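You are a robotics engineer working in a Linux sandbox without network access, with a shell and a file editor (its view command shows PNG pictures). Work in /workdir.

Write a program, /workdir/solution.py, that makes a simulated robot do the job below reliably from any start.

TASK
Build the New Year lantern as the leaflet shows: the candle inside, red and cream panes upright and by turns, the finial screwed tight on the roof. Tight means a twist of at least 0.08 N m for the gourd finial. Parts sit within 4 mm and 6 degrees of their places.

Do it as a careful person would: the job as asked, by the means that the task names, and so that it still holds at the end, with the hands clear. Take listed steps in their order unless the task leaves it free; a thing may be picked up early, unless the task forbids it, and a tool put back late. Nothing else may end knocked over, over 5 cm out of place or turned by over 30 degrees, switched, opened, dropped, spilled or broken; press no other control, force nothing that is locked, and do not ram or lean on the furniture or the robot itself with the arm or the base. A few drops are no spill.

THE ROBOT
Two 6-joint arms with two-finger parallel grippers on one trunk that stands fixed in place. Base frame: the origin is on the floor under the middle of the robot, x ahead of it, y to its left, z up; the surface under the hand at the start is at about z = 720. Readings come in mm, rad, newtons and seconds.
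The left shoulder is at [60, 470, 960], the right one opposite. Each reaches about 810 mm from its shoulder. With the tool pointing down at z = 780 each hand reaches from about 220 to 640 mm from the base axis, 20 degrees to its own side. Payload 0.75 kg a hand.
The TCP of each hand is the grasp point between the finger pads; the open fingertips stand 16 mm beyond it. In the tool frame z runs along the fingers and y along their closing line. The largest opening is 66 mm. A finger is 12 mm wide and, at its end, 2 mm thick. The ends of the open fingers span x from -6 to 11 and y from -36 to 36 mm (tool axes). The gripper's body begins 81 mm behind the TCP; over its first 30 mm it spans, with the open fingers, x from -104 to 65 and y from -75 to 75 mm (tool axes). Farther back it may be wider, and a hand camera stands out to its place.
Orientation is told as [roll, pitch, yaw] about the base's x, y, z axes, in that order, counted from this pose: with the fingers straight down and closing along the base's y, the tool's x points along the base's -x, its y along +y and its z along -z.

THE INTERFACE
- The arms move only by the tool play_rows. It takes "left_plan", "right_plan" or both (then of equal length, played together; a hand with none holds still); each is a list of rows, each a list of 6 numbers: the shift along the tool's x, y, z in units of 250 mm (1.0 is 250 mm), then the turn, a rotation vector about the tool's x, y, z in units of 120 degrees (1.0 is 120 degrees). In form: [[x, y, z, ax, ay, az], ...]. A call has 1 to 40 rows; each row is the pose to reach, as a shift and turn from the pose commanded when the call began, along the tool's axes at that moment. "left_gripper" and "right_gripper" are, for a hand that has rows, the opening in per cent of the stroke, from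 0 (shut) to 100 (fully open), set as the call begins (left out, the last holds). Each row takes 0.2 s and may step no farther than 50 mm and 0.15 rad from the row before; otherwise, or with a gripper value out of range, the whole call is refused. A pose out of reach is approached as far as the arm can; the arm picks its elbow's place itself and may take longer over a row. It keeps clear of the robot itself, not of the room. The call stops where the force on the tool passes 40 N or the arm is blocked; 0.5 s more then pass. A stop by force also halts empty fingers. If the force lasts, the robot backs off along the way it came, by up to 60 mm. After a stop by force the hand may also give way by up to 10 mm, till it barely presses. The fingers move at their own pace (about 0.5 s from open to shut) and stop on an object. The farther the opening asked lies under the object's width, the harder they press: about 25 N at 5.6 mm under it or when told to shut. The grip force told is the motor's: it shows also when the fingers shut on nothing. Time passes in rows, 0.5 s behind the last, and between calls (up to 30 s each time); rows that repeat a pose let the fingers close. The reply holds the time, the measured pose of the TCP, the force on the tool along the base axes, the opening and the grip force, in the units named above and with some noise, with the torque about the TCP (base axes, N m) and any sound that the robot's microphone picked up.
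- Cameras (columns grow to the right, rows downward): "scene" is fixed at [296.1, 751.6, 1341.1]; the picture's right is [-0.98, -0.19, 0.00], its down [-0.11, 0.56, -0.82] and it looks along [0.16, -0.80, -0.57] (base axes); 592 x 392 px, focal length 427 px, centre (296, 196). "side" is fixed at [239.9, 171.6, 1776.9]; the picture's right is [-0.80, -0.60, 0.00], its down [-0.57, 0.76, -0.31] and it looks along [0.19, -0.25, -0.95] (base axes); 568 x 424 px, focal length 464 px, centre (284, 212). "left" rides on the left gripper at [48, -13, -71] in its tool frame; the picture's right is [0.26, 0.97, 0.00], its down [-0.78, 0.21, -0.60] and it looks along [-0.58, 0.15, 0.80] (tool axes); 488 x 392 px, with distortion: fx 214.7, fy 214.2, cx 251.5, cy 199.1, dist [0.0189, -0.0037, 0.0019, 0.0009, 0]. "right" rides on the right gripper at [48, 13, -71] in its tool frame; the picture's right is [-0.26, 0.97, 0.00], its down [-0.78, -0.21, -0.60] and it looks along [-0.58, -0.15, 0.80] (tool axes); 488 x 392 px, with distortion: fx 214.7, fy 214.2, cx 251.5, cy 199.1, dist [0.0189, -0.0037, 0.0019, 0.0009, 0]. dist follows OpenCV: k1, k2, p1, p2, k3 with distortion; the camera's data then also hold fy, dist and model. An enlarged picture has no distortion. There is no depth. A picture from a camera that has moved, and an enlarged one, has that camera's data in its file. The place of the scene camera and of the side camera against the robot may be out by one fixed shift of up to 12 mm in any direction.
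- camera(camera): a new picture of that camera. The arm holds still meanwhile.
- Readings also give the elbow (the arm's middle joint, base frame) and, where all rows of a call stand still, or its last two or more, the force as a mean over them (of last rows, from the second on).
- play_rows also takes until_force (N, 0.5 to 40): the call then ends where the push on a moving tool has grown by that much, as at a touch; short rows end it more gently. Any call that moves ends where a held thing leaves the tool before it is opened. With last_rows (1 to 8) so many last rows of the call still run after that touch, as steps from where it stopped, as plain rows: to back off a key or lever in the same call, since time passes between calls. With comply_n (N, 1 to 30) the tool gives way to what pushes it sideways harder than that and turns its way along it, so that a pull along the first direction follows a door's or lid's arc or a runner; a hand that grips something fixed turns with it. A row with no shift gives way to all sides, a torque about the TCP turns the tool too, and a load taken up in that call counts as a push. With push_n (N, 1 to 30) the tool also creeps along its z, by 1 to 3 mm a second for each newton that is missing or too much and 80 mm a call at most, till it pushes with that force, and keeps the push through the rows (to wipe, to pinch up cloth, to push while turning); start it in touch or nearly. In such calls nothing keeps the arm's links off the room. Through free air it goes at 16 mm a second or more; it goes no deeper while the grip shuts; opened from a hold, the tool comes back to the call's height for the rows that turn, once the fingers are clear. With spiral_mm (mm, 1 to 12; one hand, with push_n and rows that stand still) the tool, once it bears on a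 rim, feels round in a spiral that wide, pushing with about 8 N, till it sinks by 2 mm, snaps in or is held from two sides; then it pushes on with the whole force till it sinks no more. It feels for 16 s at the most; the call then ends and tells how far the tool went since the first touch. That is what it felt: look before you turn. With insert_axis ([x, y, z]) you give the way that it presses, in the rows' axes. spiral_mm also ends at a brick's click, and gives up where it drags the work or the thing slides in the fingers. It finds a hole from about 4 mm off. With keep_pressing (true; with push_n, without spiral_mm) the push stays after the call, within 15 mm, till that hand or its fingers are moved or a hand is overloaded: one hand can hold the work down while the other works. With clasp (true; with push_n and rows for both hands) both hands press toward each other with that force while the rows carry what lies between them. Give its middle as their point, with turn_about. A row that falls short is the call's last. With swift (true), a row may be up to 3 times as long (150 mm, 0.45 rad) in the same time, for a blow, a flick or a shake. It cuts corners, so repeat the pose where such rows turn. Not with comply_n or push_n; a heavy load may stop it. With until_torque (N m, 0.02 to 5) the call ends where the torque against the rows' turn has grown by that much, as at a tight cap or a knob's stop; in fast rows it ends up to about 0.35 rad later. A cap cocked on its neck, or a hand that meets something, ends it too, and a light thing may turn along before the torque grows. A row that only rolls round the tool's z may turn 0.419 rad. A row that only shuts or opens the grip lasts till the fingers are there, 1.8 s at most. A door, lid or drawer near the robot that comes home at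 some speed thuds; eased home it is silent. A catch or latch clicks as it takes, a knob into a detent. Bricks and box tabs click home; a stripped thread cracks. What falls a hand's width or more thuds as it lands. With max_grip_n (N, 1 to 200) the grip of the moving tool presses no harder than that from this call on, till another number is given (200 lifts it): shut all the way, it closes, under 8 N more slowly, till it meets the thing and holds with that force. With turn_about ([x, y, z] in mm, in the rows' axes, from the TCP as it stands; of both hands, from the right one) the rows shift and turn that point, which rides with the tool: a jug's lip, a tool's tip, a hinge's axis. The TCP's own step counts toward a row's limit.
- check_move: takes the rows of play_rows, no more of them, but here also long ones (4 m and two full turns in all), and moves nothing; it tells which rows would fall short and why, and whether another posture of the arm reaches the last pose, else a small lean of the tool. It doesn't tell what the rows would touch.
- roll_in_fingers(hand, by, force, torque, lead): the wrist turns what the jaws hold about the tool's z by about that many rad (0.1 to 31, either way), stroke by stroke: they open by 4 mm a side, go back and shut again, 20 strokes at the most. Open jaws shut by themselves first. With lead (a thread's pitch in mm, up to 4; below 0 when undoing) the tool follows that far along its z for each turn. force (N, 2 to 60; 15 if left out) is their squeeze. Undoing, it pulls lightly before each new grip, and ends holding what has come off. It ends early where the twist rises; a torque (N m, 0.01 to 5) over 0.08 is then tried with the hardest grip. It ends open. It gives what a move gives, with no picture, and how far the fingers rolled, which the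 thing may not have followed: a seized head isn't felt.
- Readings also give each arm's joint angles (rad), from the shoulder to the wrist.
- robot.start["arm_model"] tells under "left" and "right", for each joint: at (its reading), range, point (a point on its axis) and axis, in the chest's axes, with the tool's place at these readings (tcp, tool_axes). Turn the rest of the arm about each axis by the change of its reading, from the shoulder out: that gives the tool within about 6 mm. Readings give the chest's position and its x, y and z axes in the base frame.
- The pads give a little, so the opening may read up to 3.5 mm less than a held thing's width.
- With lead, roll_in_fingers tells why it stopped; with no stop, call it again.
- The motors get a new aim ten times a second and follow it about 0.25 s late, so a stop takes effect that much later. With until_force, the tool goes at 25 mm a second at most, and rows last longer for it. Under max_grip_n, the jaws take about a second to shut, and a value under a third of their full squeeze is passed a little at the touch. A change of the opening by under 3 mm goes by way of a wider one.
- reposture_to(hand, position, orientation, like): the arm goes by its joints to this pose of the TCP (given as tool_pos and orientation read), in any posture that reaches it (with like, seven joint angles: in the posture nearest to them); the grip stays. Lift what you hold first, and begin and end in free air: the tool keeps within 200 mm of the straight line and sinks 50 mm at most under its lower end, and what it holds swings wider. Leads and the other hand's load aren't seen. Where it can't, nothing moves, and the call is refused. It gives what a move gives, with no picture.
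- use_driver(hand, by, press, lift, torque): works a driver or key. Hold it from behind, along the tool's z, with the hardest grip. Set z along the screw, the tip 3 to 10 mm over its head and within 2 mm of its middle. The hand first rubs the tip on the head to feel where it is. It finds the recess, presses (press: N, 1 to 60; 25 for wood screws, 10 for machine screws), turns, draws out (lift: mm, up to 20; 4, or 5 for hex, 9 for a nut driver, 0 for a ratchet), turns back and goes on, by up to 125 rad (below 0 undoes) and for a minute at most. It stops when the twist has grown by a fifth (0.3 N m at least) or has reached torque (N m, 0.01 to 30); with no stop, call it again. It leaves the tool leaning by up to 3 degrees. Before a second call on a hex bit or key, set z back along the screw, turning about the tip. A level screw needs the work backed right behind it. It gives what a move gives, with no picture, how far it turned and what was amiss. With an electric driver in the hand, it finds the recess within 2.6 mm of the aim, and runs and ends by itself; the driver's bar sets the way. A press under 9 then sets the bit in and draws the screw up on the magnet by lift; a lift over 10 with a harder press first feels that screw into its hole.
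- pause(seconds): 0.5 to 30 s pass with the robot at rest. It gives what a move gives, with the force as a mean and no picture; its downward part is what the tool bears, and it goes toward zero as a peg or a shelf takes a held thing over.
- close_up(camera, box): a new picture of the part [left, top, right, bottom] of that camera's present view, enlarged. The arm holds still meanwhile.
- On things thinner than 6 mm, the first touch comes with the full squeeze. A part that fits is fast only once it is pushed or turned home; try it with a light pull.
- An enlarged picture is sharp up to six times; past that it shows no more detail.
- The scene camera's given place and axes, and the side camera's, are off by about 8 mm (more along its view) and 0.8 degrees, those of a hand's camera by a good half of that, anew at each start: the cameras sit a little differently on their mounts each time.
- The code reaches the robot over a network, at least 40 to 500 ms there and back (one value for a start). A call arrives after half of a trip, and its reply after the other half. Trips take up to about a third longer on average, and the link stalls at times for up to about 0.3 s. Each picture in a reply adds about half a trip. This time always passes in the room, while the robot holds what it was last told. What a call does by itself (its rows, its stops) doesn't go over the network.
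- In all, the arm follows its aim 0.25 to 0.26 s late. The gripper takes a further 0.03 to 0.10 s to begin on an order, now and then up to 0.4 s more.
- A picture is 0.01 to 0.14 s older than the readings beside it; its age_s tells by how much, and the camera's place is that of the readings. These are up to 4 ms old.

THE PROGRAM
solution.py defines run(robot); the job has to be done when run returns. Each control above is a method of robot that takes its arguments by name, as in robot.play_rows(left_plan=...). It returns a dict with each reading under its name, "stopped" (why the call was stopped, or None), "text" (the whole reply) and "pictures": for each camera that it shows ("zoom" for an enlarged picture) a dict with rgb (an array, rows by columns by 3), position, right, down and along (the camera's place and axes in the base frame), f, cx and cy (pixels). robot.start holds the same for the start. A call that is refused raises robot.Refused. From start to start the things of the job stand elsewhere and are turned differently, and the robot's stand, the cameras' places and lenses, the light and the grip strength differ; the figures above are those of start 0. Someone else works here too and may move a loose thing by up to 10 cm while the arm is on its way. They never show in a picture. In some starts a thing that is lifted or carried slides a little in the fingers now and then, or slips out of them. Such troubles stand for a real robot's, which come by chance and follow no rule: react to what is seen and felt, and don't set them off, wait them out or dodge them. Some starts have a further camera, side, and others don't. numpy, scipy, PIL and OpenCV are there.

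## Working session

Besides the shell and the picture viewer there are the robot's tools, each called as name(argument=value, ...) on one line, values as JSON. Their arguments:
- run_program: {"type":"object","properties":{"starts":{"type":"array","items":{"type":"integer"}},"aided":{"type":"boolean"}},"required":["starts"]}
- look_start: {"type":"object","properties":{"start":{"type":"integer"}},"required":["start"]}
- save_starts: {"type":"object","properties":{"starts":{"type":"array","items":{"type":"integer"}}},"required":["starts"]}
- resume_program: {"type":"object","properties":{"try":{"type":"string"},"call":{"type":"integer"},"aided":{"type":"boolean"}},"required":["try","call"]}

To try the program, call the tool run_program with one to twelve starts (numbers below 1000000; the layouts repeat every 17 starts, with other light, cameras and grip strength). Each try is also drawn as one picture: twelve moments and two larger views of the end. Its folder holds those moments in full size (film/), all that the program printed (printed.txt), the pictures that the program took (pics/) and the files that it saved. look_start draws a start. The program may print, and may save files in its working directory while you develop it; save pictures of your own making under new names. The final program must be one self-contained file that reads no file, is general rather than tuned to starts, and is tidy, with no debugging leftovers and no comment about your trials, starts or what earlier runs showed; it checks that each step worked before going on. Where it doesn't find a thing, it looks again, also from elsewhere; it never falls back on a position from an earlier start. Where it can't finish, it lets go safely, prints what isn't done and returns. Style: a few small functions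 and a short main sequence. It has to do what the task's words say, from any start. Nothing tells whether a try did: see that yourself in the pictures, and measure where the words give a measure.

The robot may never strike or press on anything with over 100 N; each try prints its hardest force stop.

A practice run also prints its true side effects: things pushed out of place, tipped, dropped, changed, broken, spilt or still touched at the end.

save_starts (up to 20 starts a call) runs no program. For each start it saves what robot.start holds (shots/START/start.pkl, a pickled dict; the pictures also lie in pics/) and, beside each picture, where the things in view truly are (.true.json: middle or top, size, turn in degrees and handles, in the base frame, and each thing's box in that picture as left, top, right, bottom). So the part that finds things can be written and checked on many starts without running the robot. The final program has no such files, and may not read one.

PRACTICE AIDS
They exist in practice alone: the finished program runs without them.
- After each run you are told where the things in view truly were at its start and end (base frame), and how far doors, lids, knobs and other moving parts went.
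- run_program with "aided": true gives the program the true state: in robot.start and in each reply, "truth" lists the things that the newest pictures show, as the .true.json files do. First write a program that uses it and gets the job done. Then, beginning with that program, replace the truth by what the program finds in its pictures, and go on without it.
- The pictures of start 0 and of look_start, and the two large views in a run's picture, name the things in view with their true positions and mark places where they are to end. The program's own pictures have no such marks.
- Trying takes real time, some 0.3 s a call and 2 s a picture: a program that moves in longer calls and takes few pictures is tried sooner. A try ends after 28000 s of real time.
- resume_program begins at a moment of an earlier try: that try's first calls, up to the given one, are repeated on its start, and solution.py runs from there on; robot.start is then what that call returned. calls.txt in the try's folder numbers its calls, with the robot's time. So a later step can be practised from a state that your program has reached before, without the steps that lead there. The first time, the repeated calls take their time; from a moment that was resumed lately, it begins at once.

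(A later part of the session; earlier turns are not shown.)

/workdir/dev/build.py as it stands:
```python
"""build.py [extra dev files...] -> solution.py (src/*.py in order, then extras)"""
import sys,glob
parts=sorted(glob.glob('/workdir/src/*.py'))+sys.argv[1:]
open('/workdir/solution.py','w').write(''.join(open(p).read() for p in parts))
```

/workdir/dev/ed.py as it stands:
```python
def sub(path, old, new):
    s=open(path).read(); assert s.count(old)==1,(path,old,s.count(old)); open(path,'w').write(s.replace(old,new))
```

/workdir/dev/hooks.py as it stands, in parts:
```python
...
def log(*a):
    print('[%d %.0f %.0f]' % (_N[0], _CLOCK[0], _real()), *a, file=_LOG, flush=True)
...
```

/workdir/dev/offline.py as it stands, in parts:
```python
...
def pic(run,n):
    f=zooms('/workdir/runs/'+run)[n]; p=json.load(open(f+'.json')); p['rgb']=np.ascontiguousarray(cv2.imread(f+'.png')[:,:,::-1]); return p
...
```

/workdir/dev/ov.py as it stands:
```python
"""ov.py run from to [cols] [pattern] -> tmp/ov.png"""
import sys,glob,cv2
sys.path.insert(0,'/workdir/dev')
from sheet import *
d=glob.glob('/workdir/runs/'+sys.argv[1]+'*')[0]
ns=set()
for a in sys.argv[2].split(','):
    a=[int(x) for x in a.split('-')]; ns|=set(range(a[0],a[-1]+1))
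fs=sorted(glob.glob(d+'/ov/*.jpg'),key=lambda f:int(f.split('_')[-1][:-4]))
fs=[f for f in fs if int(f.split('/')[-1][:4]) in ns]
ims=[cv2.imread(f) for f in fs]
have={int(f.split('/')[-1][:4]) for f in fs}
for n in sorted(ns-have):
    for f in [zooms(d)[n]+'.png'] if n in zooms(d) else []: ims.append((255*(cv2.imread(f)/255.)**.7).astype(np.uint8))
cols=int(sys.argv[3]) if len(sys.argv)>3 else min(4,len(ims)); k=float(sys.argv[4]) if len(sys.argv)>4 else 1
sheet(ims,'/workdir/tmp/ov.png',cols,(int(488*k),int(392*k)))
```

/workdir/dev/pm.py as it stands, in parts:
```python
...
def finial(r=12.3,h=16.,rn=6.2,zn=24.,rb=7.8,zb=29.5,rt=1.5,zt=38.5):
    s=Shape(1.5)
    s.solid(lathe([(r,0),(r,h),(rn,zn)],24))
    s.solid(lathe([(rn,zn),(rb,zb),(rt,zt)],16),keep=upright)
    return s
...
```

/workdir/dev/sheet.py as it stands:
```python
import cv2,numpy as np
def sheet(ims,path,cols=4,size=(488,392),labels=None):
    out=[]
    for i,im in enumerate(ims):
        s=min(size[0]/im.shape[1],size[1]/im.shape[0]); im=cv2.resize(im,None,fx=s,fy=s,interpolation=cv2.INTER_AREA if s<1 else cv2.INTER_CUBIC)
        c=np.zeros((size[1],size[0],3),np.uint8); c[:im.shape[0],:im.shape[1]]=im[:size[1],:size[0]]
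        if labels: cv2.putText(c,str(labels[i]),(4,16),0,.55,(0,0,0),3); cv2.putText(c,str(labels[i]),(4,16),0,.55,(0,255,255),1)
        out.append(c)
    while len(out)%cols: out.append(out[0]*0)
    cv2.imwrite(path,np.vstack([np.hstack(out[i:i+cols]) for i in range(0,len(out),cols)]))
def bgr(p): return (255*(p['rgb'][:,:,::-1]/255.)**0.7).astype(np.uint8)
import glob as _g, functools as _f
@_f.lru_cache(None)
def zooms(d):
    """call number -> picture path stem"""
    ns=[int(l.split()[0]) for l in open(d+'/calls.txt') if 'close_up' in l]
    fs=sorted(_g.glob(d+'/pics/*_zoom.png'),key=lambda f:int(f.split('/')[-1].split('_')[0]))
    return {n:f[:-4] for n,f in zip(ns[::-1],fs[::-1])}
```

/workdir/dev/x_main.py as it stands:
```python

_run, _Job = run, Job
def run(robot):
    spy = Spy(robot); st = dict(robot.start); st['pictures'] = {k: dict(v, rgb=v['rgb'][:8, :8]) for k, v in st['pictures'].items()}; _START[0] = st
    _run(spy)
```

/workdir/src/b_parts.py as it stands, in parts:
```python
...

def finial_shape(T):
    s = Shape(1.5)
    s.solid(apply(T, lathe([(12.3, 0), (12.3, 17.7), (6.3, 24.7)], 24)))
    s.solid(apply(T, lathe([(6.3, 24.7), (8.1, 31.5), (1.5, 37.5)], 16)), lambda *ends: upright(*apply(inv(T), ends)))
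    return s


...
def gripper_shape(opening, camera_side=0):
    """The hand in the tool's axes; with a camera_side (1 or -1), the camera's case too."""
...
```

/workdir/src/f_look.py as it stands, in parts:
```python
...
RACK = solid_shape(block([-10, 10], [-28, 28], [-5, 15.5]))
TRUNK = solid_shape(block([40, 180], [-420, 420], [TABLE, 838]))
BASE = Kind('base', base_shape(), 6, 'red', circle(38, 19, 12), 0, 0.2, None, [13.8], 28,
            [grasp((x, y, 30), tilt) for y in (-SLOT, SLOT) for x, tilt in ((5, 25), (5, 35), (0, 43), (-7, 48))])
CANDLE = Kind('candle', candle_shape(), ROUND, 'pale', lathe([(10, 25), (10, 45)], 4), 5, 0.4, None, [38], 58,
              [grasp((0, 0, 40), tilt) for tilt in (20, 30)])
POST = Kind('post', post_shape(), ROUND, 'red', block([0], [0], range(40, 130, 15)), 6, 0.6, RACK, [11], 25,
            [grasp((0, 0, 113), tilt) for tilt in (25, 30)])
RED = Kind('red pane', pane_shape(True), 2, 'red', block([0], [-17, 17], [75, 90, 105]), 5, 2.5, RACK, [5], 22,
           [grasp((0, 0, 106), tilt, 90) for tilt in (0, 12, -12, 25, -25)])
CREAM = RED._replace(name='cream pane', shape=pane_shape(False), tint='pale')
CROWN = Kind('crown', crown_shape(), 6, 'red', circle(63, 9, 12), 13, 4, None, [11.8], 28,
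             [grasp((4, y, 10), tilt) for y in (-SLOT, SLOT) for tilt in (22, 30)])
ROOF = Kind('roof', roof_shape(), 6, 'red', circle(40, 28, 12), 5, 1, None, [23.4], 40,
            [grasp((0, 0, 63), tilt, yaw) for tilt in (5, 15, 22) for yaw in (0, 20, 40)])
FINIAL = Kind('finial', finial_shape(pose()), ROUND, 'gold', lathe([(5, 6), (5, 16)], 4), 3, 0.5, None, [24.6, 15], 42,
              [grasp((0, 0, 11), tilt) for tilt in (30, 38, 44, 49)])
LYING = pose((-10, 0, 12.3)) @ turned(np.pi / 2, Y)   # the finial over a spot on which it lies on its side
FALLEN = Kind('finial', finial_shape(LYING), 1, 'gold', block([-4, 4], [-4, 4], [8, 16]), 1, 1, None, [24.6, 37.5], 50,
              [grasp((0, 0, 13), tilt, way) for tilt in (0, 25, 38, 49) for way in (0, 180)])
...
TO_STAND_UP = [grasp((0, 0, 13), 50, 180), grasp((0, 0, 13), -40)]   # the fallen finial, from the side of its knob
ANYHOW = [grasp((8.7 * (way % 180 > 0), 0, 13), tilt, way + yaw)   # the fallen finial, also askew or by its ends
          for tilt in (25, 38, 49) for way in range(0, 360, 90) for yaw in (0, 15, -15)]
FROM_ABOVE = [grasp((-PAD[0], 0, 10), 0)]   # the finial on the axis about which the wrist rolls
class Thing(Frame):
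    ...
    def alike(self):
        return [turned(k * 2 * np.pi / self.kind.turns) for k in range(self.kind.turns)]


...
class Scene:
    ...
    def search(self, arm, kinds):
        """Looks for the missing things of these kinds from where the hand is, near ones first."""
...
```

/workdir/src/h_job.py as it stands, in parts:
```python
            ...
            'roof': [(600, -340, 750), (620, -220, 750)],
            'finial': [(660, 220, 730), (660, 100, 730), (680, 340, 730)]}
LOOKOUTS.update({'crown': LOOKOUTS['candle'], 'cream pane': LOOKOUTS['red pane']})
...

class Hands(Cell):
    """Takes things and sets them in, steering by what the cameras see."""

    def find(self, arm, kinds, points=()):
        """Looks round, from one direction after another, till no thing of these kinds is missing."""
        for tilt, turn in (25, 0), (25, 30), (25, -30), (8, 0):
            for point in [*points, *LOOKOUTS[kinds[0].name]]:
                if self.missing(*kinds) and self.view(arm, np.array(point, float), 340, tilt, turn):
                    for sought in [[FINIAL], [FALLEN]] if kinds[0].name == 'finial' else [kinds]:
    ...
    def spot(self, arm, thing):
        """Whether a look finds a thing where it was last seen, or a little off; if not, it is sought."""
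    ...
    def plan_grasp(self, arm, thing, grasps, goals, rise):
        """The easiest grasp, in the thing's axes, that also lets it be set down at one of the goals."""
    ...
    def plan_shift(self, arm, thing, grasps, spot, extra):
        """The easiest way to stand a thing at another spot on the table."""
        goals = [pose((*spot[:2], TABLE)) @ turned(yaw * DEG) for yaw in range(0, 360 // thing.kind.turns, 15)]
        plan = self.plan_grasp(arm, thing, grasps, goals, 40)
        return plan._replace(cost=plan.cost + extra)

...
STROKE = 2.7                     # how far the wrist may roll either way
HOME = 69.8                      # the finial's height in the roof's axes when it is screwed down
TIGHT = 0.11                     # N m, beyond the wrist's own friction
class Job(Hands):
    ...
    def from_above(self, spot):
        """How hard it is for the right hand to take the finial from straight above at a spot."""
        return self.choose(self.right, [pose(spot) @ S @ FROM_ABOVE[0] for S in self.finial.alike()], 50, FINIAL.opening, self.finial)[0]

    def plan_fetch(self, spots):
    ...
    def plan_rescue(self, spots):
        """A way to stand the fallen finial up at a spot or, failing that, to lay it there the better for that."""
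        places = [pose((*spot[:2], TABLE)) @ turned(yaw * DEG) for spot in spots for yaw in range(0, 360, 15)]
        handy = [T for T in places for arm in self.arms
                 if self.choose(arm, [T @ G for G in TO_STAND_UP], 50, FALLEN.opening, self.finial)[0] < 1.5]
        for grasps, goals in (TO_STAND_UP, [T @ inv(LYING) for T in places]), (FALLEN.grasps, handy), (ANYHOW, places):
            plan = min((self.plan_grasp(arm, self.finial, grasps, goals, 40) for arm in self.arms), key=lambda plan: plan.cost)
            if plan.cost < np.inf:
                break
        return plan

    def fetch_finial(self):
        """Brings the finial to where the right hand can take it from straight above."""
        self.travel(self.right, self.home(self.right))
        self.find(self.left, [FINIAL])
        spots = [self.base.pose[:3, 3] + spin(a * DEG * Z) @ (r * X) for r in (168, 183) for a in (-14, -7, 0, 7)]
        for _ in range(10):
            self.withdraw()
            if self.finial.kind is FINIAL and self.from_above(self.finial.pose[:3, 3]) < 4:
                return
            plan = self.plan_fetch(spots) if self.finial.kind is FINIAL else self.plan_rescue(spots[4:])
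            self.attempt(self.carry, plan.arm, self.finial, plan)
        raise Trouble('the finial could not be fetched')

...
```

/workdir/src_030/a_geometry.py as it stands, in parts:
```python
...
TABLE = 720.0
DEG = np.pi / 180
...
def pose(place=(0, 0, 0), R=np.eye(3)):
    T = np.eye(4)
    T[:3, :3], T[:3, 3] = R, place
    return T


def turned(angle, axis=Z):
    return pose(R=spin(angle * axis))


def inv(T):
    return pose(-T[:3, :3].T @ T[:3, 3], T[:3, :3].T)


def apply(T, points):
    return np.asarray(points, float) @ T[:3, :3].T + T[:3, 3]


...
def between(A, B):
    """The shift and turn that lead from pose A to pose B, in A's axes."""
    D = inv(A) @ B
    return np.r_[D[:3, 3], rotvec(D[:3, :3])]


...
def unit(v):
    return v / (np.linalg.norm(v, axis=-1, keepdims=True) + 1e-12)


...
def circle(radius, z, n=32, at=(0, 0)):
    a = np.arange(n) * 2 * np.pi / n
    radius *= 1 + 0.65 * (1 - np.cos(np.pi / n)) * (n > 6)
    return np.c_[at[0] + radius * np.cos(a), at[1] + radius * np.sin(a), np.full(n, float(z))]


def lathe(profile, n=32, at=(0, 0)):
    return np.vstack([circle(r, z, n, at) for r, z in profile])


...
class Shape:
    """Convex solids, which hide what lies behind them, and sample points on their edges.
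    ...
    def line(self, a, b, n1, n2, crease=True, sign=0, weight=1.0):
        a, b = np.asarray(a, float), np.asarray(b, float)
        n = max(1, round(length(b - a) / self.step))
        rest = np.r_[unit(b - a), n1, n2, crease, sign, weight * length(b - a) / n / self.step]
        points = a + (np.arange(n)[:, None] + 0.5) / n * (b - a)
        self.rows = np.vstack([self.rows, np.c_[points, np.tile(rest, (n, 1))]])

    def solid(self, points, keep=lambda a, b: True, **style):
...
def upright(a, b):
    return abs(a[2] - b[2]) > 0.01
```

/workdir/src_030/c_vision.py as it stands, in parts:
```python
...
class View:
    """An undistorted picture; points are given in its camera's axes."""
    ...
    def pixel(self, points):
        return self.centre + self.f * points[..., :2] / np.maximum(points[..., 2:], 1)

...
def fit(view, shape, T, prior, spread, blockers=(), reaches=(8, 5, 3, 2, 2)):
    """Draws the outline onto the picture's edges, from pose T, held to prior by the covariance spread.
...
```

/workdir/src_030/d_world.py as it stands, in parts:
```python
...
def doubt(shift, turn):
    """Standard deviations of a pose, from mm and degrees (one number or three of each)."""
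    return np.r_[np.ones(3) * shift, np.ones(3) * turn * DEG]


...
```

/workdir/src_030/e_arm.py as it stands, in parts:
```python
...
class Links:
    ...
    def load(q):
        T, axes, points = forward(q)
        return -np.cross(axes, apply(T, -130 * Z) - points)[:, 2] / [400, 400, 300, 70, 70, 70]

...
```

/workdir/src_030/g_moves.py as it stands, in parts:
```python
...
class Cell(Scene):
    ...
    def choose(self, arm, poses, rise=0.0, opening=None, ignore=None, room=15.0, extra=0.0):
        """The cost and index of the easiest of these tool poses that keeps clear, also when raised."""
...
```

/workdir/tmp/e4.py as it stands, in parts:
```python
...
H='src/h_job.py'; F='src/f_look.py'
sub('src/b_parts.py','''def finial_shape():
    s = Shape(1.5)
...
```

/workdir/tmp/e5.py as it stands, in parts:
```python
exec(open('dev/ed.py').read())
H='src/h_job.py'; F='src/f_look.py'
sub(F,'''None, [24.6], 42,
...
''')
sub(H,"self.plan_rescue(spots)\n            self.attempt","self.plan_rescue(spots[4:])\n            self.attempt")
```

```bash
cd /workdir; grep -E "confirm|TAKE|plan |grip|lifted|FIND|DROPPED|STOP|steered|SLIP" runs/031_start23/log.txt | cut -c1-150 | sed 's/moved.*//' | head -90; grep "measure" runs/031_start23/log.txt | awk '{print $8}' | tr '\n' ' '
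```

```text
[101 0 352] FIND AGAIN finial16 [518.13 -57.99 766.71]
[104 206 361]   confirm finial [597.5 -12.5 723. ] False 0.27  
[106 206 365]   confirm finial [605. -15. 721.] True 0.69 [606.42 -14.66 720.72] FALLEN 19
[108 216 381] TAKE finial16 at [606.42 -14.66 720.72] cost 6.25
[108 216 381]   plan r tilt 49 z 13 q [ 0.8   1.4   0.67 -0.98  0.44  1.25] goal [472.98 -52.51 720.  ] [ 0.53  1.24  0.99  1.07  0.97 -1.98]
[114 230 406]   steered True
[115 232 409]   grip r 0 width 23.1 force 30.9 
[117 236 419]   lifted finial16 True pad in thing [ 0.19 -0.01 14.86] lean 3.3
[122 254 470]   grip r 50 width 50.0 force 0.1 
[126 268 491] TAKE finial16 at [469.7  -53.45 720.92] cost 1.65
[126 268 491]   plan l tilt 40 z 13 q [-0.81  1.26  0.86 -0.64  0.51 -2.16] goal [477.53 -86.69 730.  ] [-0.81  1.31  0.88 -1.21  0.4   1.52]
[131 284 518]   steered True
[132 286 522]   grip l 0 width 23.4 force 31.0 
[134 290 534]   lifted finial16 True pad in thing [ 0.23  0.08 12.63] lean 4.3
[139 307 577]   grip l 42 width 41.6 force 0.0 
[144 321 602] TAKE finial16 at [475.51 -75.42 721.77] cost 1.79
[144 321 602]   plan r tilt 0 z 10 q [ 0.76  1.28  0.65 -0.    1.21 -0.03] goal [475.51 -75.42 721.77] [ 0.76  1.28  0.65 -0.    1.21 -0.03]
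[151 337 628]   steered True
[152 339 633]   grip r 0 width 23.8 force 30.9 
[154 342 643]   lifted finial16 True pad in thing [ 1.39 -2.21 10.8 ] lean 1.8
[156 352 661]   grip r 50 width 49.7 force 0.1 
[156 352 661] DROPPED [480.04 -24.69 764.48]
[156 352 661] FIND AGAIN finial16 [480.04 -24.69 764.48]
[159 357 673]   confirm finial [472.5 -55.  723. ] False 0.33  
[161 357 677]   confirm finial [477.5 -50.  721. ] True 0.65 [477.59 -49.1  721.41] FALLEN -129
[162 363 687] TAKE finial16 at [477.59 -49.1  721.41] cost 0.33
[162 363 687]   plan r tilt 25 z 13 q [ 0.77  1.08  1.12  0.09  0.53 -0.2 ] goal [472.73 -52.6  720.  ] [ 0.71  1.09  1.11  0.42  0.62 -0.91]
[173 383 718]   steered True
[174 385 721]   grip r 0 width 23.4 force 31.1 
[176 389 733]   lifted finial16 True pad in thing [ 0.56 -0.06 11.63] lean 3.1
[180 399 752]   grip r 50 width 50.4 force 0.2 
[184 411 773] TAKE finial16 at [470.99 -51.63 721.31] cost 1.55
[184 411 773]   plan r tilt 40 z 13 q [0.66 1.05 1.31 1.07 0.43 1.59] goal [469.55 -40.72 730.  ] [ 0.53  1.25  0.99  1.1   0.98 -2.  ]
[190 424 792]   steered True
[191 426 795]   grip r 0 width 23.4 force 31.0 
[193 430 804]   lifted finial16 True pad in thing [-0.19  0.04 13.41] lean 5.4
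[198 448 847]   grip r 42 width 41.6 force 0.1 
[203 462 869] TAKE finial16 at [470.95 -52.39 721.1 ] cost 5.92
[203 462 869]   plan r tilt 0 z 10 q [0.79 1.35 0.51 0.   1.28 0.  ] goal [470.95 -52.39 721.1 ] [0.79 1.35 0.51 0.   1.28 0.  ]
[210 478 885]   steered True
[211 480 887]   grip r 0 width 23.8 force 31.1 
[213 483 891]   lifted finial16 True pad in thing [-1.43  2.26 10.23] lean 2.1
[215 492 907]   grip r 50 width 49.7 force 0.1 
[215 492 907] DROPPED [502.58  56.09 763.47]
[215 492 907] FIND AGAIN finial16 [502.58  56.09 763.47]
[218 498 915]   confirm finial [510.  35. 723.] False 0.30  
[219 498 916]   confirm finial [502.5  32.5 723. ] False 0.35  
[221 498 919]   confirm finial [507.5  35.  721. ] True 0.64 [506.56  34.66 721.6 ] FALLEN -98
[222 506 926] TAKE finial16 at [506.56  34.66 721.6 ] cost 3.25
[222 506 926]   plan r tilt 40 z 13 q [0.71 1.34 0.7  0.72 0.68 1.95] goal [469.69 -40.76 730.  ] [ 0.53  1.25  0.99  1.1   0.98 -2.  ]
[230 524 946]   steered True
[231 526 948]   grip r 0 width 24.1 force 31.6 
[233 530 954]   lifted finial16 True pad in thing [-1.2  -0.02 12.38] lean 0.3
[238 548 980]   grip r 42 width 42.0 force 0.1 
[243 563 998] TAKE finial16 at [472.23 -50.7  721.24] cost 6.92
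[243 563 998]   plan r tilt 0 z 10 q [ 0.79  1.36  0.49  0.    1.29 -0.01] goal [472.23 -50.7  721.24] [ 0.79  1.36  0.49  0.    1.29 -0.01]
[249 577 1013]   steered True
[250 579 1015]   grip r 0 width 22.8 force 30.7 
[252 582 1021]   lifted finial16 True pad in thing [-1.96  3.33  9.26] lean 2.1
[254 592 1042]   grip r 50 width 50.4 force 0.1 
[254 592 1042] DROPPED [ 464.19 -108.13  764.69]
[254 592 1042] FIND AGAIN finial16 [ 464.19 -108.13  764.69]
[257 597 1051]   confirm finial [435. -60. 723.] False 0.32  
[259 597 1054]   confirm finial [437.5 -52.5 721. ] True 0.64 [438.36 -53.8  722.  ] FALLEN 170
[260 603 1062] TAKE finial16 at [438.36 -53.8  722.  ] cost 0.67
[260 603 1062]   plan r tilt 25 z 13 q [ 0.98  1.11  1.06 -0.55  0.86  1.49] goal [472.89 -52.72 720.  ] [ 0.71  1.09  1.11  0.42  0.62 -0.91]
[268 619 1106]   steered True
[269 621 1109]   grip r 0 width 24.1 force 30.8 
[271 625 1121]   lifted finial16 True pad in thing [ 1.25  0.08 12.08] lean 2.8
[275 639 1143]   grip r 50 width 50.0 force 0.1 
[279 651 1159] TAKE finial16 at [470.53 -51.28 721.6 ] cost 1.52
[279 651 1159]   plan r tilt 40 z 13 q [0.65 1.05 1.33 1.18 0.44 1.46] goal [469.71 -40.84 730.  ] [ 0.53  1.25  0.99  1.1   0.98 -2.  ]
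[285 664 1175]   steered True
[286 666 1177]   grip r 0 width 24.1 force 30.5 
[288 670 1196]   lifted finial16 True pad in thing [-0.49 -0.03 12.66] lean 0.5
[293 688 1231]   grip r 42 width 42.0 force 0.0 
[298 702 1250] TAKE finial16 at [470.6  -51.32 721.38] cost 6.09
[298 702 1250]   plan r tilt 0 z 10 q [ 0.79  1.35  0.5   0.    1.29 -0.  ] goal [470.6  -51.32 721.38] [ 0.79  1.35  0.5   0.    1.29 -0.  ]
[305 718 1268]   steered True
[306 720 1271]   grip r 0 width 23.4 force 31.0 
[308 723 1279]   lifted finial16 True pad in thing [-1.52  2.66 11.03] lean 0.8
[310 732 1297]   grip r 50 width 50.0 force 0.1 
[310 732 1297] DROPPED [425.13  57.38 762.38]
[310 732 1297] FIND AGAIN finial16 [425.13  57.38 762.38]
[313 736 1303]   confirm finial [360.  60. 723.] False 0.29  
[314 736 1305]   confirm finial [362.5  70.  723. ] False 0.36  
[316 736 1308]   confirm finial [362.5  67.5 721. ] True 0.65 [362.46  67.7  720.36] FALLEN -126
[317 744 1313] TAKE finial16 at [362.46  67.7  720.36] cost 0.33
[317 744 1313]   plan r tilt 25 z 13 q [ 1.08  1.15  0.97 -0.1   0.6   0.21] goal [472.88 -53.02 720.  ] [ 0.71  1.09  1.11  0.42  0.62 -0.91]
[321 756 1327]   steered True
0.70 0.75 0.75 0.84 0.87 0.57 0.53 0.53 0.53 0.58 0.68 0.66 0.57 0.58 0.68 0.53 0.52 0.53 0.56 0.59 0.64 0.62 0.55 0.53 0.52 0.55 0.55 0.64 0.64 0.61 0.56 0.64 0.52 0.51 0.52 0.53 0.55 0.64 0.62 0.60 0.57 0.62 0.62 0.65 0.63 0.62 0.63 0.65 0.54 0.53 0.51 0.52 0.56 0.62 0.66 0.58 0.60 0.61 0.53 0.52 0.59 0.65 0.62 0.51 0.49 0.48 0.53 0.56 0.64 
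```

```bash
cd /workdir; python3 dev/ov.py 031_start23 104-143 5 0.5
```

```text
(no output)
```

View /workdir/tmp/ov.png

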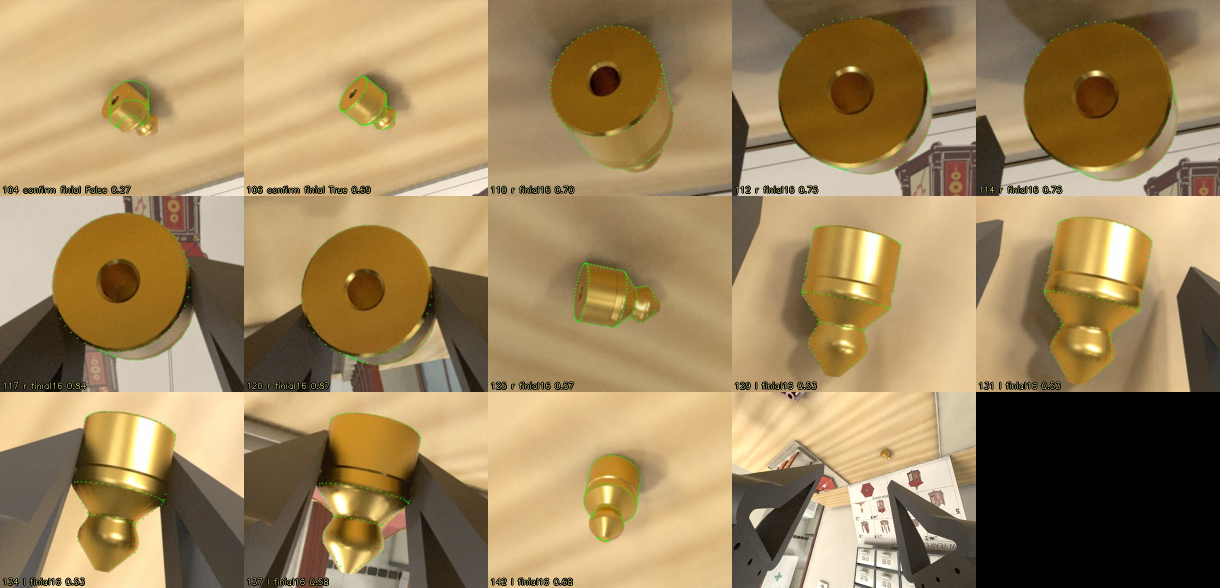

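```bash
cd /workdir; cat > dev/t_score.py <<'EOF'
import sys,glob,re,numpy as np,collections
S=collections.defaultdict(list)
for r in sorted(sum([glob.glob('/workdir/runs/%s*'%a) for a in sys.argv[1:]],[])):
    step=''
    for l in open(r+'/log.txt'):
        if 'STEP' in l: step=l.split()[-1]
        m=re.search(r'\[(\d+).*measure (\w) ([a-z ]+)\d+ score (\S+) amount (\d+)',l)
        if m: S[step,m[3].replace('red ','').replace('cream ','c'),m[2]].append((float(m[4]),int(m[5]),r[-2:],m[1]))
        m=re.search(r'\[(\d+).*confirm ([a-z ]+) \[.*\] True (\S+)',l)
        if m: S['confirm',m[2],'-'].append((float(m[3]),99,r[-2:],m[1]))
for k,v in S.items():
    s=np.array([x[0] for x in v if x[1]>=20])
    if len(s): print('%-15s %-10s %s n %3d hid %3d'%(*k,len(s),len(v)-len(s)),'pct',np.percentile(s,[0,5,25,50]).round(2),'<.45: %d'%(s<.45).sum())
EOF
python3 dev/t_score.py 030 028
```

```text
confirm         base       - n  24 hid   0 pct [0.5  0.75 0.79 0.8 ] <.45: 0
get_ready       base       r n  48 hid   0 pct [0.74 0.77 0.8  0.81] <.45: 0
confirm         cream pane - n  72 hid   0 pct [0.66 0.73 0.78 0.83] <.45: 0
confirm         red pane   - n  72 hid   0 pct [0.73 0.76 0.81 0.83] <.45: 0
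confirm         roof       - n  27 hid   0 pct [0.66 0.7  0.72 0.77] <.45: 0
get_ready       base       l n  72 hid   0 pct [0.72 0.75 0.79 0.81] <.45: 0
confirm         post       - n 144 hid   0 pct [0.73 0.76 0.79 0.82] <.45: 0
confirm         crown      - n  25 hid   0 pct [0.7  0.72 0.76 0.77] <.45: 0
confirm         candle     - n  24 hid   0 pct [0.61 0.62 0.65 0.67] <.45: 0
draw_base_near  base       r n  89 hid   0 pct [0.66 0.68 0.71 0.74] <.45: 0
put_candle      candle     l n 171 hid   0 pct [0.54 0.58 0.67 0.72] <.45: 0
put_candle      base       l n  87 hid   0 pct [0.71 0.77 0.79 0.81] <.45: 0
put_candle      base       r n  87 hid   0 pct [0.73 0.75 0.78 0.8 ] <.45: 0
put_candle      candle     r n  87 hid   0 pct [0.78 0.8  0.82 0.86] <.45: 0
confirm         finial     - n  39 hid   0 pct [0.59 0.59 0.61 0.62] <.45: 0
fetch_finial    finial     l n 155 hid   0 pct [0.04 0.21 0.52 0.57] <.45: 28
put_posts       post       l n 998 hid   0 pct [0.54 0.63 0.72 0.79] <.45: 0
put_posts       base       l n 462 hid  27 pct [0.   0.76 0.79 0.82] <.45: 3
put_posts       base       r n 489 hid   0 pct [0.69 0.72 0.74 0.76] <.45: 0
put_posts       post       r n 197 hid 292 pct [0.   0.48 0.58 0.68] <.45: 8
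put_panes       pane       r n 607 hid   0 pct [0.44 0.55 0.59 0.62] <.45: 1
put_panes       base       r n 806 hid   0 pct [0.58 0.73 0.79 0.82] <.45: 0
put_panes       base       l n 806 hid   0 pct [0.5  0.63 0.68 0.72] <.45: 0
put_panes       pane       l n 390 hid   1 pct [0.51 0.59 0.65 0.72] <.45: 0
put_panes       cpane      r n 633 hid   0 pct [0.19 0.61 0.65 0.69] <.45: 2
put_panes       cpane      l n 415 hid   0 pct [0.3  0.64 0.72 0.77] <.45: 4
put_crown       crown      l n 217 hid   0 pct [0.4  0.47 0.67 0.7 ] <.45: 10
put_crown       base       l n  94 hid   8 pct [0.   0.49 0.69 0.75] <.45: 5
put_crown       base       r n 102 hid   0 pct [0.44 0.5  0.56 0.65] <.45: 1
put_crown       crown      r n 102 hid   0 pct [0.36 0.71 0.73 0.75] <.45: 1
put_roof        roof       r n 150 hid   0 pct [0.1  0.71 0.77 0.8 ] <.45: 4
put_roof        crown      l n  70 hid   0 pct [0.5  0.53 0.6  0.64] <.45: 0
put_roof        roof       l n  70 hid   0 pct [0.64 0.66 0.68 0.72] <.45: 0
put_finial      finial     r n 310 hid   0 pct [0.49 0.56 0.59 0.62] <.45: 0
put_finial      roof       r n 241 hid   0 pct [0.52 0.64 0.72 0.76] <.45: 0
put_finial      roof       l n 241 hid   0 pct [0.67 0.71 0.75 0.77] <.45: 0
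put_finial      finial     l n 238 hid   3 pct [0.61 0.7  0.73 0.75] <.45: 0
put_finial      crown      l n 187 hid   0 pct [0.51 0.55 0.59 0.63] <.45: 0
draw_base_near  base       l n  35 hid   0 pct [0.68 0.7  0.73 0.75] <.45: 0
```

```bash
cd /workdir; cat > tmp/fp.py <<'EOF'
import sys; sys.path.insert(0,'dev')
from offline import *
def fits(run):
    out=[]
    with open('runs/%s/fits.pkl'%run,'rb') as f:
        while True:
            try: out.append(pickle.load(f))
            except EOFError: return out
run='031_start23'; ims=[]
for d in fits(run):
    if d['n'] in (131,188,230,283):
        p=pic(run,d['n']); v=View(p); T=d['out'][0]@LYING
        eye=inv(T)[:3,3]; side=unit(np.cross(Z,eye))
        print(d['n'],'view angle',np.degrees(np.arccos(unit(eye-15*Z)[2])).round())
        r,z=np.meshgrid(np.arange(-16,16,1/14),np.arange(44,-4,-1/14))
        P=r[...,None]*side+z[...,None]*Z
        uv=v.pixel(apply(T,P)).astype(np.float32)
        im=cv2.remap(p['rgb'][:,:,::-1].copy(),uv[...,0],uv[...,1],cv2.INTER_CUBIC)
        for zz in range(0,44,5): cv2.line(im,(0,int((44-zz)*14)),(25,int((44-zz)*14)),(255,0,0)); cv2.putText(im,str(zz),(0,int((44-zz)*14)-2),0,.4,(255,0,0))
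        for q in [(12.3,0),(12.3,17.7),(6.3,24.7),(8.1,31.5),(1.5,37.5)]:
            for w in (-1,1): cv2.circle(im,(int((16+w*q[0])*14),int((44-q[1])*14)),2,(0,0,255),-1)
        ims.append(im)
cv2.imwrite('tmp/fp.png',np.hstack(ims))
EOF
python3 tmp/fp.py
```

```text
131 view angle 83.0
188 view angle 81.0
230 view angle 82.0
283 view angle 81.0
```

View /workdir/tmp/fp.png

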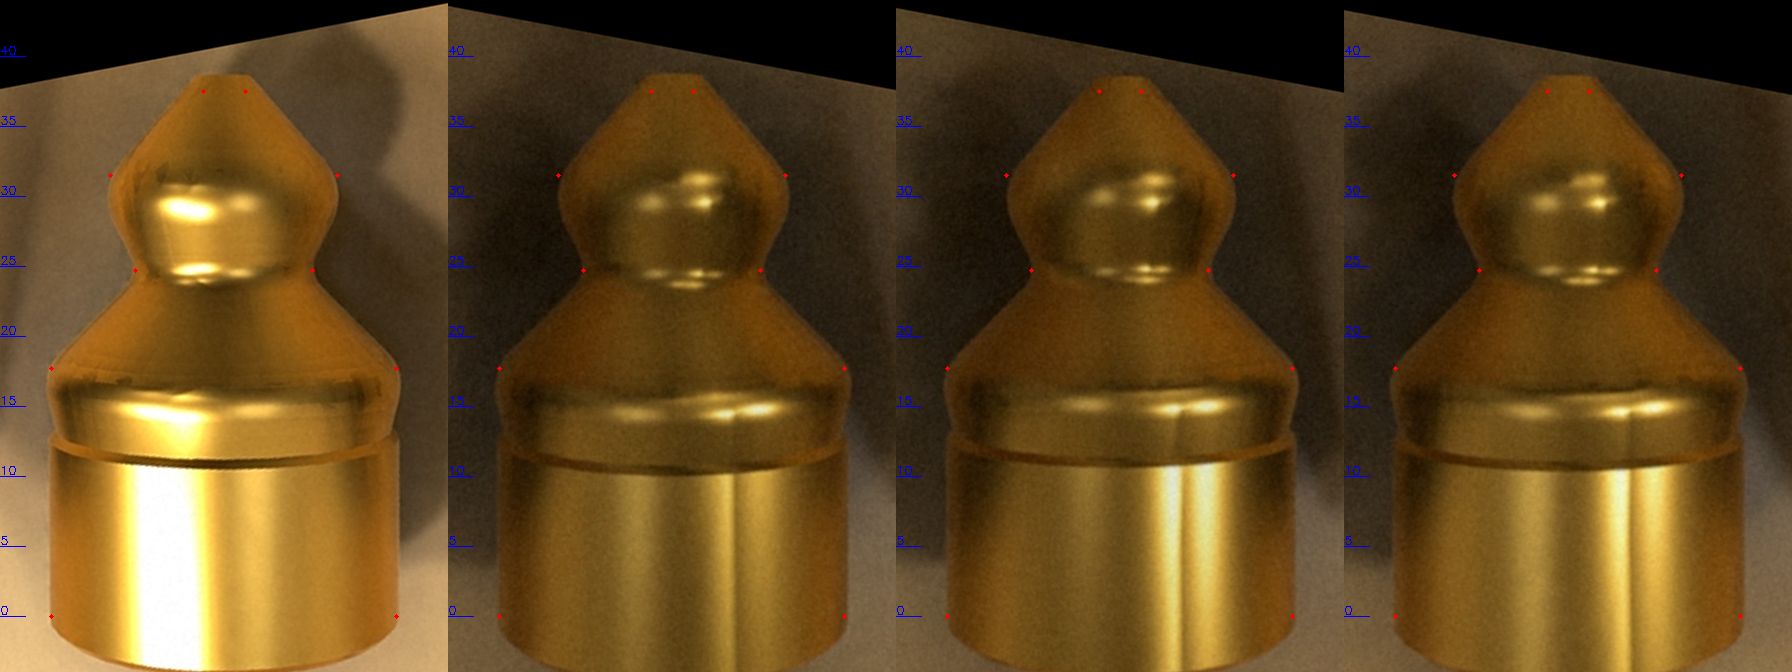

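```bash
cd /workdir; cat > tmp/fq.py <<'EOF'
import sys; sys.path.insert(0,'dev')
from offline import *
import collections
def fits(run):
    out=[]
    with open('runs/%s/fits.pkl'%run,'rb') as f:
        while True:
            try: out.append(pickle.load(f))
            except EOFError: return out
SH={k.name:k.shape for k in (BASE,CANDLE,POST,RED,CREAM,CROWN,ROOF,FINIAL)}; SH['rack']=RACK; SH[None]=TRUNK; SH['fallen']=FALLEN.shape
def bl(d): return [(gripper_shape(*t[1:]) if isinstance(t,tuple) else SH[t],T,g) for t,T,g in d['bl']]
def make(lo,hi,rim=True):
    s=Shape(1.5); s.solid(lathe(lo,24),(lambda a,b:min(a[2],b[2])<24)); s.solid(lathe(hi,16),lambda a,b:max(a[2],b[2])>25 and (upright(a,b) or rim)); return s
V={'old':FINIAL.shape,
 'new':make([(12.3,0),(12.4,16.3),(11.9,18.2),(6.3,24.5)],[(6.3,24.5),(8.2,29),(7.9,31.3),(2.2,38.6)]),
 'new2':make([(12.3,0),(12.4,16.6),(11.9,18.2),(6.3,24.5)],[(6.3,24.5),(8.2,29.2),(7.9,31.3),(2.2,38.6)],False)}
R=collections.defaultdict(list)
for run in ['030_start%d'%i for i in (35,36,38,41,42,44)]+['031_start23']:
    L=open('runs/%s/log.txt'%run).read(); 
    n0=int(([l for l in L.split('\n') if 'STEP put_finial' in l] or ['[9999 '])[0][1:].split()[0])
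    for d in [d for d in fits(run) if 'finial' in d['tag'] and 'False' not in d['tag'] and d['out'][1]>.4][::2]:
        v=View(pic(run,d['n'])); T=d['out'][0]
        if run[:3]=='031':
            if fit(v,FINIAL.shape,T,T,d['spread'],bl(d))[1]>d['out'][1]-.05: continue
            T=T@LYING
        sp=np.diag(doubt(.7,.7)**2); key=('lying' if run[:3]=='031' else 'fetch' if d['n']<n0 else 'put')+' '+d['tag'][0]
        R[key].append([np.r_[o[1],between(T,o[0])[2]] for o in (fit(v,s,T,T,sp,bl(d)) for s in V.values())])
for k,v in R.items():
    v=np.array(v); print(k,len(v),*['| %s min %.2f mean %.2f dz %.2f'%(n,v[:,i,0].min(),v[:,i,0].mean(),v[:,i,1].mean()) for i,n in enumerate(V)])
EOF
python3 tmp/fq.py
```

```text
fetch c 6 | old min 0.60 mean 0.63 dz 0.03 | new min 0.68 mean 0.73 dz 0.12 | new2 min 0.70 mean 0.75 dz 0.11
fetch l 14 | old min 0.52 mean 0.60 dz -0.02 | new min 0.61 mean 0.70 dz -0.28 | new2 min 0.64 mean 0.72 dz -0.16
put r 48 | old min 0.56 mean 0.65 dz 0.15 | new min 0.55 mean 0.63 dz -0.15 | new2 min 0.67 mean 0.74 dz 0.38
put l 29 | old min 0.71 mean 0.76 dz -0.02 | new min 0.75 mean 0.81 dz -0.09 | new2 min 0.76 mean 0.83 dz -0.09
lying c 4 | old min 0.65 mean 0.67 dz 0.05 | new min 0.64 mean 0.71 dz 0.01 | new2 min 0.70 mean 0.74 dz 0.04
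lying r 19 | old min 0.50 mean 0.60 dz 0.02 | new min 0.53 mean 0.65 dz -0.06 | new2 min 0.60 mean 0.69 dz 0.06
lying l 1 | old min 0.53 mean 0.53 dz 0.05 | new min 0.69 mean 0.69 dz -0.07 | new2 min 0.68 mean 0.68 dz -0.06
```

```bash
cd /workdir; cat > tmp/e6.py <<'EOF'
exec(open('dev/ed.py').read())
H='src/h_job.py'; F='src/f_look.py'
sub('src/b_parts.py','''def finial_shape(T):
    s = Shape(1.5)
    s.solid(apply(T, lathe([(12.3, 0), (12.3, 17.7), (6.3, 24.7)], 24)))
    s.solid(apply(T, lathe([(6.3, 24.7), (8.1, 31.5), (1.5, 37.5)], 16)), lambda *ends: upright(*apply(inv(T), ends)))
''','''def finial_shape(T):
    """The finial at pose T."""
    s, body, knob = Shape(1.5), [(12.3, 0), (12.4, 16.6), (11.9, 18.2), (6.3, 24.5)], [(6.3, 24.5), (8.2, 29.2), (7.9, 31.3), (2.2, 38.6)]
    s.solid(apply(T, lathe(body, 24)), lambda *ends: apply(inv(T), ends)[:, 2].min() < 24)
    s.solid(apply(T, lathe(knob, 16)), lambda *ends: upright(*apply(inv(T), ends)))
''')
sub(F,"[24.6, 37.5], 50","[24.6, 38.6], 50")
sub(F,"8.7 * (way","9.3 * (way")
sub(H,"HOME = 69.8 ","HOME = 69.9 ")
sub(H,"(660, 100, 730), (680, 340, 730)]","(660, 100, 730), (680, 340, 730), (430, 0, 730)]")
sub(H,'''        return self.choose(self.right, [pose(spot) @ S @ FROM_ABOVE[0] for S in self.finial.alike()], 50, FINIAL.opening, self.finial)[0]
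''','''        return self.choose(self.right, [T @ FROM_ABOVE[0] for T in all_ways(spot)], 50, FINIAL.opening, self.finial)[0]
''')
sub(H,'''class Hands(Cell):''','''def all_ways(spot, turns=1):
    """Poses at a spot, turned every way that differs for a thing that looks alike so many times in a turn."""
    return [pose(spot) @ turned(yaw * DEG) for yaw in range(0, 360 // turns, 15)]


class Hands(Cell):''')
sub(H,'''        goals = [pose((*spot[:2], TABLE)) @ turned(yaw * DEG) for yaw in range(0, 360 // thing.kind.turns, 15)]
        plan = self.plan_grasp(arm, thing, grasps, goals, 40)
''','''        plan = self.plan_grasp(arm, thing, grasps, all_ways((*spot[:2], TABLE), thing.kind.turns), 40)
''')
sub(H,'''        places = [pose((*spot[:2], TABLE)) @ turned(yaw * DEG) for spot in spots for yaw in range(0, 360, 15)]
''','''        places = [T for spot in sorted(spots, key=self.from_above)[:6] for T in all_ways(spot)]
''')
sub(H,"self.plan_rescue(spots[4:])","self.plan_rescue(spots)")
EOF
python3 tmp/e6.py; grep -n "spots = " src/h_job.py
(timeout 550 python3 dev/t_fall.py 6 0 "[(607,-15),(470,-40)]" > tmp/f0.txt 2>&1 &); timeout 550 python3 dev/t_fall.py 6 1 "[(400,-150),(480,-60)]" > tmp/f1.txt 2>&1; sleep 5; cat tmp/f0.txt tmp/f1.txt | cut -c1-130
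```

```text
392:        spots = [self.base.pose[:3, 3] + spin(a * DEG * Z) @ (r * X) for r in (168, 183) for a in (-14, -7, 0, 7)]
(607, -15) 0 the finial is out of reach ['inf'] cpu 3
(607, -15) 45 ok ['r49/6.4', 'l40/2.5'] cpu 5
(607, -15) 90 the finial is out of reach ['inf'] cpu 2
(607, -15) 135 ok ['r49/5.3', 'r25/0.5', 'r40/2.5'] cpu 8
(607, -15) 180 the finial is out of reach ['inf'] cpu 1
(607, -15) 225 ok ['r50/5.5'] cpu 3
(607, -15) 270 ok ['r49/6.8', 'r25/0.5', 'r40/2.5'] cpu 7
(607, -15) 315 ok ['r49/5.9', 'r0/0.2', 'l40/3.1'] cpu 8
(470, -40) 0 ok ['r25/0.7', 'l40/2.5'] cpu 4
(470, -40) 45 ok ['r25/0.4', 'l40/2.5'] cpu 4
(470, -40) 90 ok ['l40/2.1'] cpu 2
(470, -40) 135 ok ['l38/1.8', 'l40/2.2'] cpu 4
(470, -40) 180 ok ['r25/0.6', 'r40/2.5'] cpu 5
(470, -40) 225 ok ['r25/0.3', 'r40/2.5'] cpu 5
(470, -40) 270 ok ['r40/1.9'] cpu 3
(470, -40) 315 ok ['l38/1.6', 'r40/1.8'] cpu 4
(400, -150) 0 ok ['r40/4.8'] cpu 10
(400, -150) 45 ok ['r38/2.5', 'r0/3.0', 'r40/1.6'] cpu 24
(400, -150) 90 ok ['r25/3.8', 'r40/1.0'] cpu 16
(400, -150) 135 ok ['r38/2.6', 'l40/4.2'] cpu 17
(400, -150) 180 ok ['r0/2.5', 'r40/1.1'] cpu 14
(400, -150) 225 ok ['r38/2.7', 'r0/2.9', 'r40/1.1'] cpu 22
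(400, -150) 270 ok ['r25/2.1', 'r40/1.1'] cpu 15
(400, -150) 315 ok ['r40/0.9'] cpu 7
(480, -60) 0 ok ['r25/3.7', 'r40/1.0'] cpu 14
(480, -60) 45 ok ['r25/3.4', 'r40/1.0'] cpu 14
(480, -60) 90 ok ['l40/5.7'] cpu 7
(480, -60) 135 ok ['r0/4.7', 'r40/1.1'] cpu 13
(480, -60) 180 ok ['r25/2.0', 'r40/1.1'] cpu 14
(480, -60) 225 ok ['r25/1.7', 'r40/1.1'] cpu 14
(480, -60) 270 ok ['r40/1.9'] cpu 10
(480, -60) 315 ok ['r0/4.8', 'r40/1.6'] cpu 14
```

```bash
cd /workdir; (timeout 560 python3 dev/t_plan.py 0 2 5 6 12 > tmp/p0.txt 2>&1 &); timeout 560 python3 dev/t_plan.py 13 14 15 16 > tmp/p1.txt 2>&1; sleep 20; cat tmp/p0.txt tmp/p1.txt | grep -v "grasp.* base" | cut -c1-200 | sed 's/ q \[.*\] gap/ gap/'; python3 dev/build.py dev/hooks.py dev/x_main.py; timeout 500 python3 dev/smoke.py 3 | tail -3
```

```text
   grasp left finial [666. 114.] -> [457. -92.] cost 3.50 tilt 46 z 31 gap 24 25
   grasp right finial [457. -92.] -> [290. -72.] cost 1.15 tilt 0 z 10 gap 8 13
0 ok rows 3423 cpu 25 {'base': 0.4, 'candle': 1.1, 'near candle': 25.0, 'finial': 3.5, 'near finial': 25.0, 'post': 0.9, 'near post': 25.0, 'red pane': 0.8, 'near red pane': 25.0, 'cream pane': 1.6, '
   grasp left finial [743. 245.] -> [457. -92.] cost 5.37 tilt 46 z 31 gap 17 24
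   grasp right finial [457. -92.] -> [290. -72.] cost 1.20 tilt 0 z 10 gap 25 13
2 ok rows 3426 cpu 24 {'base': 0.8, 'candle': 0.8, 'near candle': 25.0, 'finial': 5.4, 'near finial': 25.0, 'post': 0.9, 'near post': 25.0, 'red pane': 1.4, 'near red pane': 25.0, 'cream pane': 0.8, '
   grasp left finial [758. 294.] -> [457. -92.] cost 5.98 tilt 46 z 31 gap 9 25
   grasp right finial [457. -92.] -> [290. -72.] cost 1.15 tilt 0 z 10 gap 8 13
5 ok rows 3428 cpu 24 {'base': 0.7, 'candle': 0.8, 'near candle': 25.0, 'finial': 6.0, 'near finial': 25.0, 'post': 0.9, 'near post': 25.0, 'red pane': 0.8, 'near red pane': 25.0, 'cream pane': 1.8, '
   grasp left finial [669.  62.] -> [457. -92.] cost 7.22 tilt 49 z 31 gap 18 25
   grasp right finial [457. -92.] -> [290. -72.] cost 1.15 tilt 0 z 10 gap 8 13
6 ok rows 3439 cpu 19 {'base': 0.4, 'candle': 1.1, 'near candle': 25.0, 'finial': 7.2, 'near finial': 25.0, 'post': 0.9, 'near post': 25.0, 'red pane': 0.8, 'near red pane': 25.0, 'cream pane': 1.6, '
   grasp left finial [674. 161.] -> [458. -72.] cost 3.25 tilt 38 z 11 gap 9 19
   grasp right finial [458. -72.] -> [290. -72.] cost 1.55 tilt 0 z 10 gap 8 13
12 ok rows 3426 cpu 19 {'base': 0.4, 'candle': 1.1, 'near candle': 25.0, 'finial': 3.3, 'near finial': 25.0, 'post': 0.9, 'near post': 25.0, 'red pane': 0.8, 'near red pane': 25.0, 'cream pane': 1.6, 
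   grasp left finial [672.  75.] -> [457. -92.] cost 6.58 tilt 49 z 31 gap 20 24
   grasp right finial [457. -92.] -> [290. -72.] cost 1.20 tilt 0 z 10 gap 25 13
13 ok rows 3426 cpu 24 {'base': 0.8, 'candle': 0.8, 'near candle': 25.0, 'finial': 6.6, 'near finial': 25.0, 'post': 0.9, 'near post': 25.0, 'red pane': 1.4, 'near red pane': 25.0, 'cream pane': 0.8, 
   grasp left finial [680. 170.] -> [457. -92.] cost 2.94 tilt 44 z 11 gap 17 15
   grasp right finial [457. -92.] -> [290. -72.] cost 1.15 tilt 0 z 10 gap 8 13
14 ok rows 3430 cpu 25 {'base': 0.8, 'candle': 1.1, 'near candle': 25.0, 'finial': 2.9, 'near finial': 25.0, 'post': 0.9, 'near post': 25.0, 'red pane': 0.8, 'near red pane': 25.0, 'cream pane': 1.6, 
   grasp left finial [675. 170.] -> [458. -72.] cost 2.66 tilt 38 z 11 gap 12 19
   grasp right finial [458. -72.] -> [290. -72.] cost 1.56 tilt 0 z 10 gap 8 13
15 ok rows 3435 cpu 25 {'base': 0.4, 'candle': 1.2, 'near candle': 25.0, 'finial': 2.7, 'near finial': 25.0, 'post': 0.9, 'near post': 25.0, 'red pane': 0.8, 'near red pane': 25.0, 'cream pane': 1.7, 
   grasp left finial [675. 257.] -> [457. -52.] cost 1.53 tilt 30 z 11 gap 17 24
   grasp right finial [457. -52.] -> [290. -72.] cost 2.44 tilt 0 z 10 gap 25 13
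16 ok rows 3414 cpu 23 {'base': 0.7, 'candle': 0.6, 'near candle': 25.0, 'finial': 2.4, 'near finial': 25.0, 'post': 0.9, 'near post': 25.0, 'red pane': 1.7, 'near red pane': 25.0, 'cream pane': 0.7, 
The lantern is built.
{'repo': 3, 'rows': 295, 'cam': 10, 'pause': 30} [223]
```

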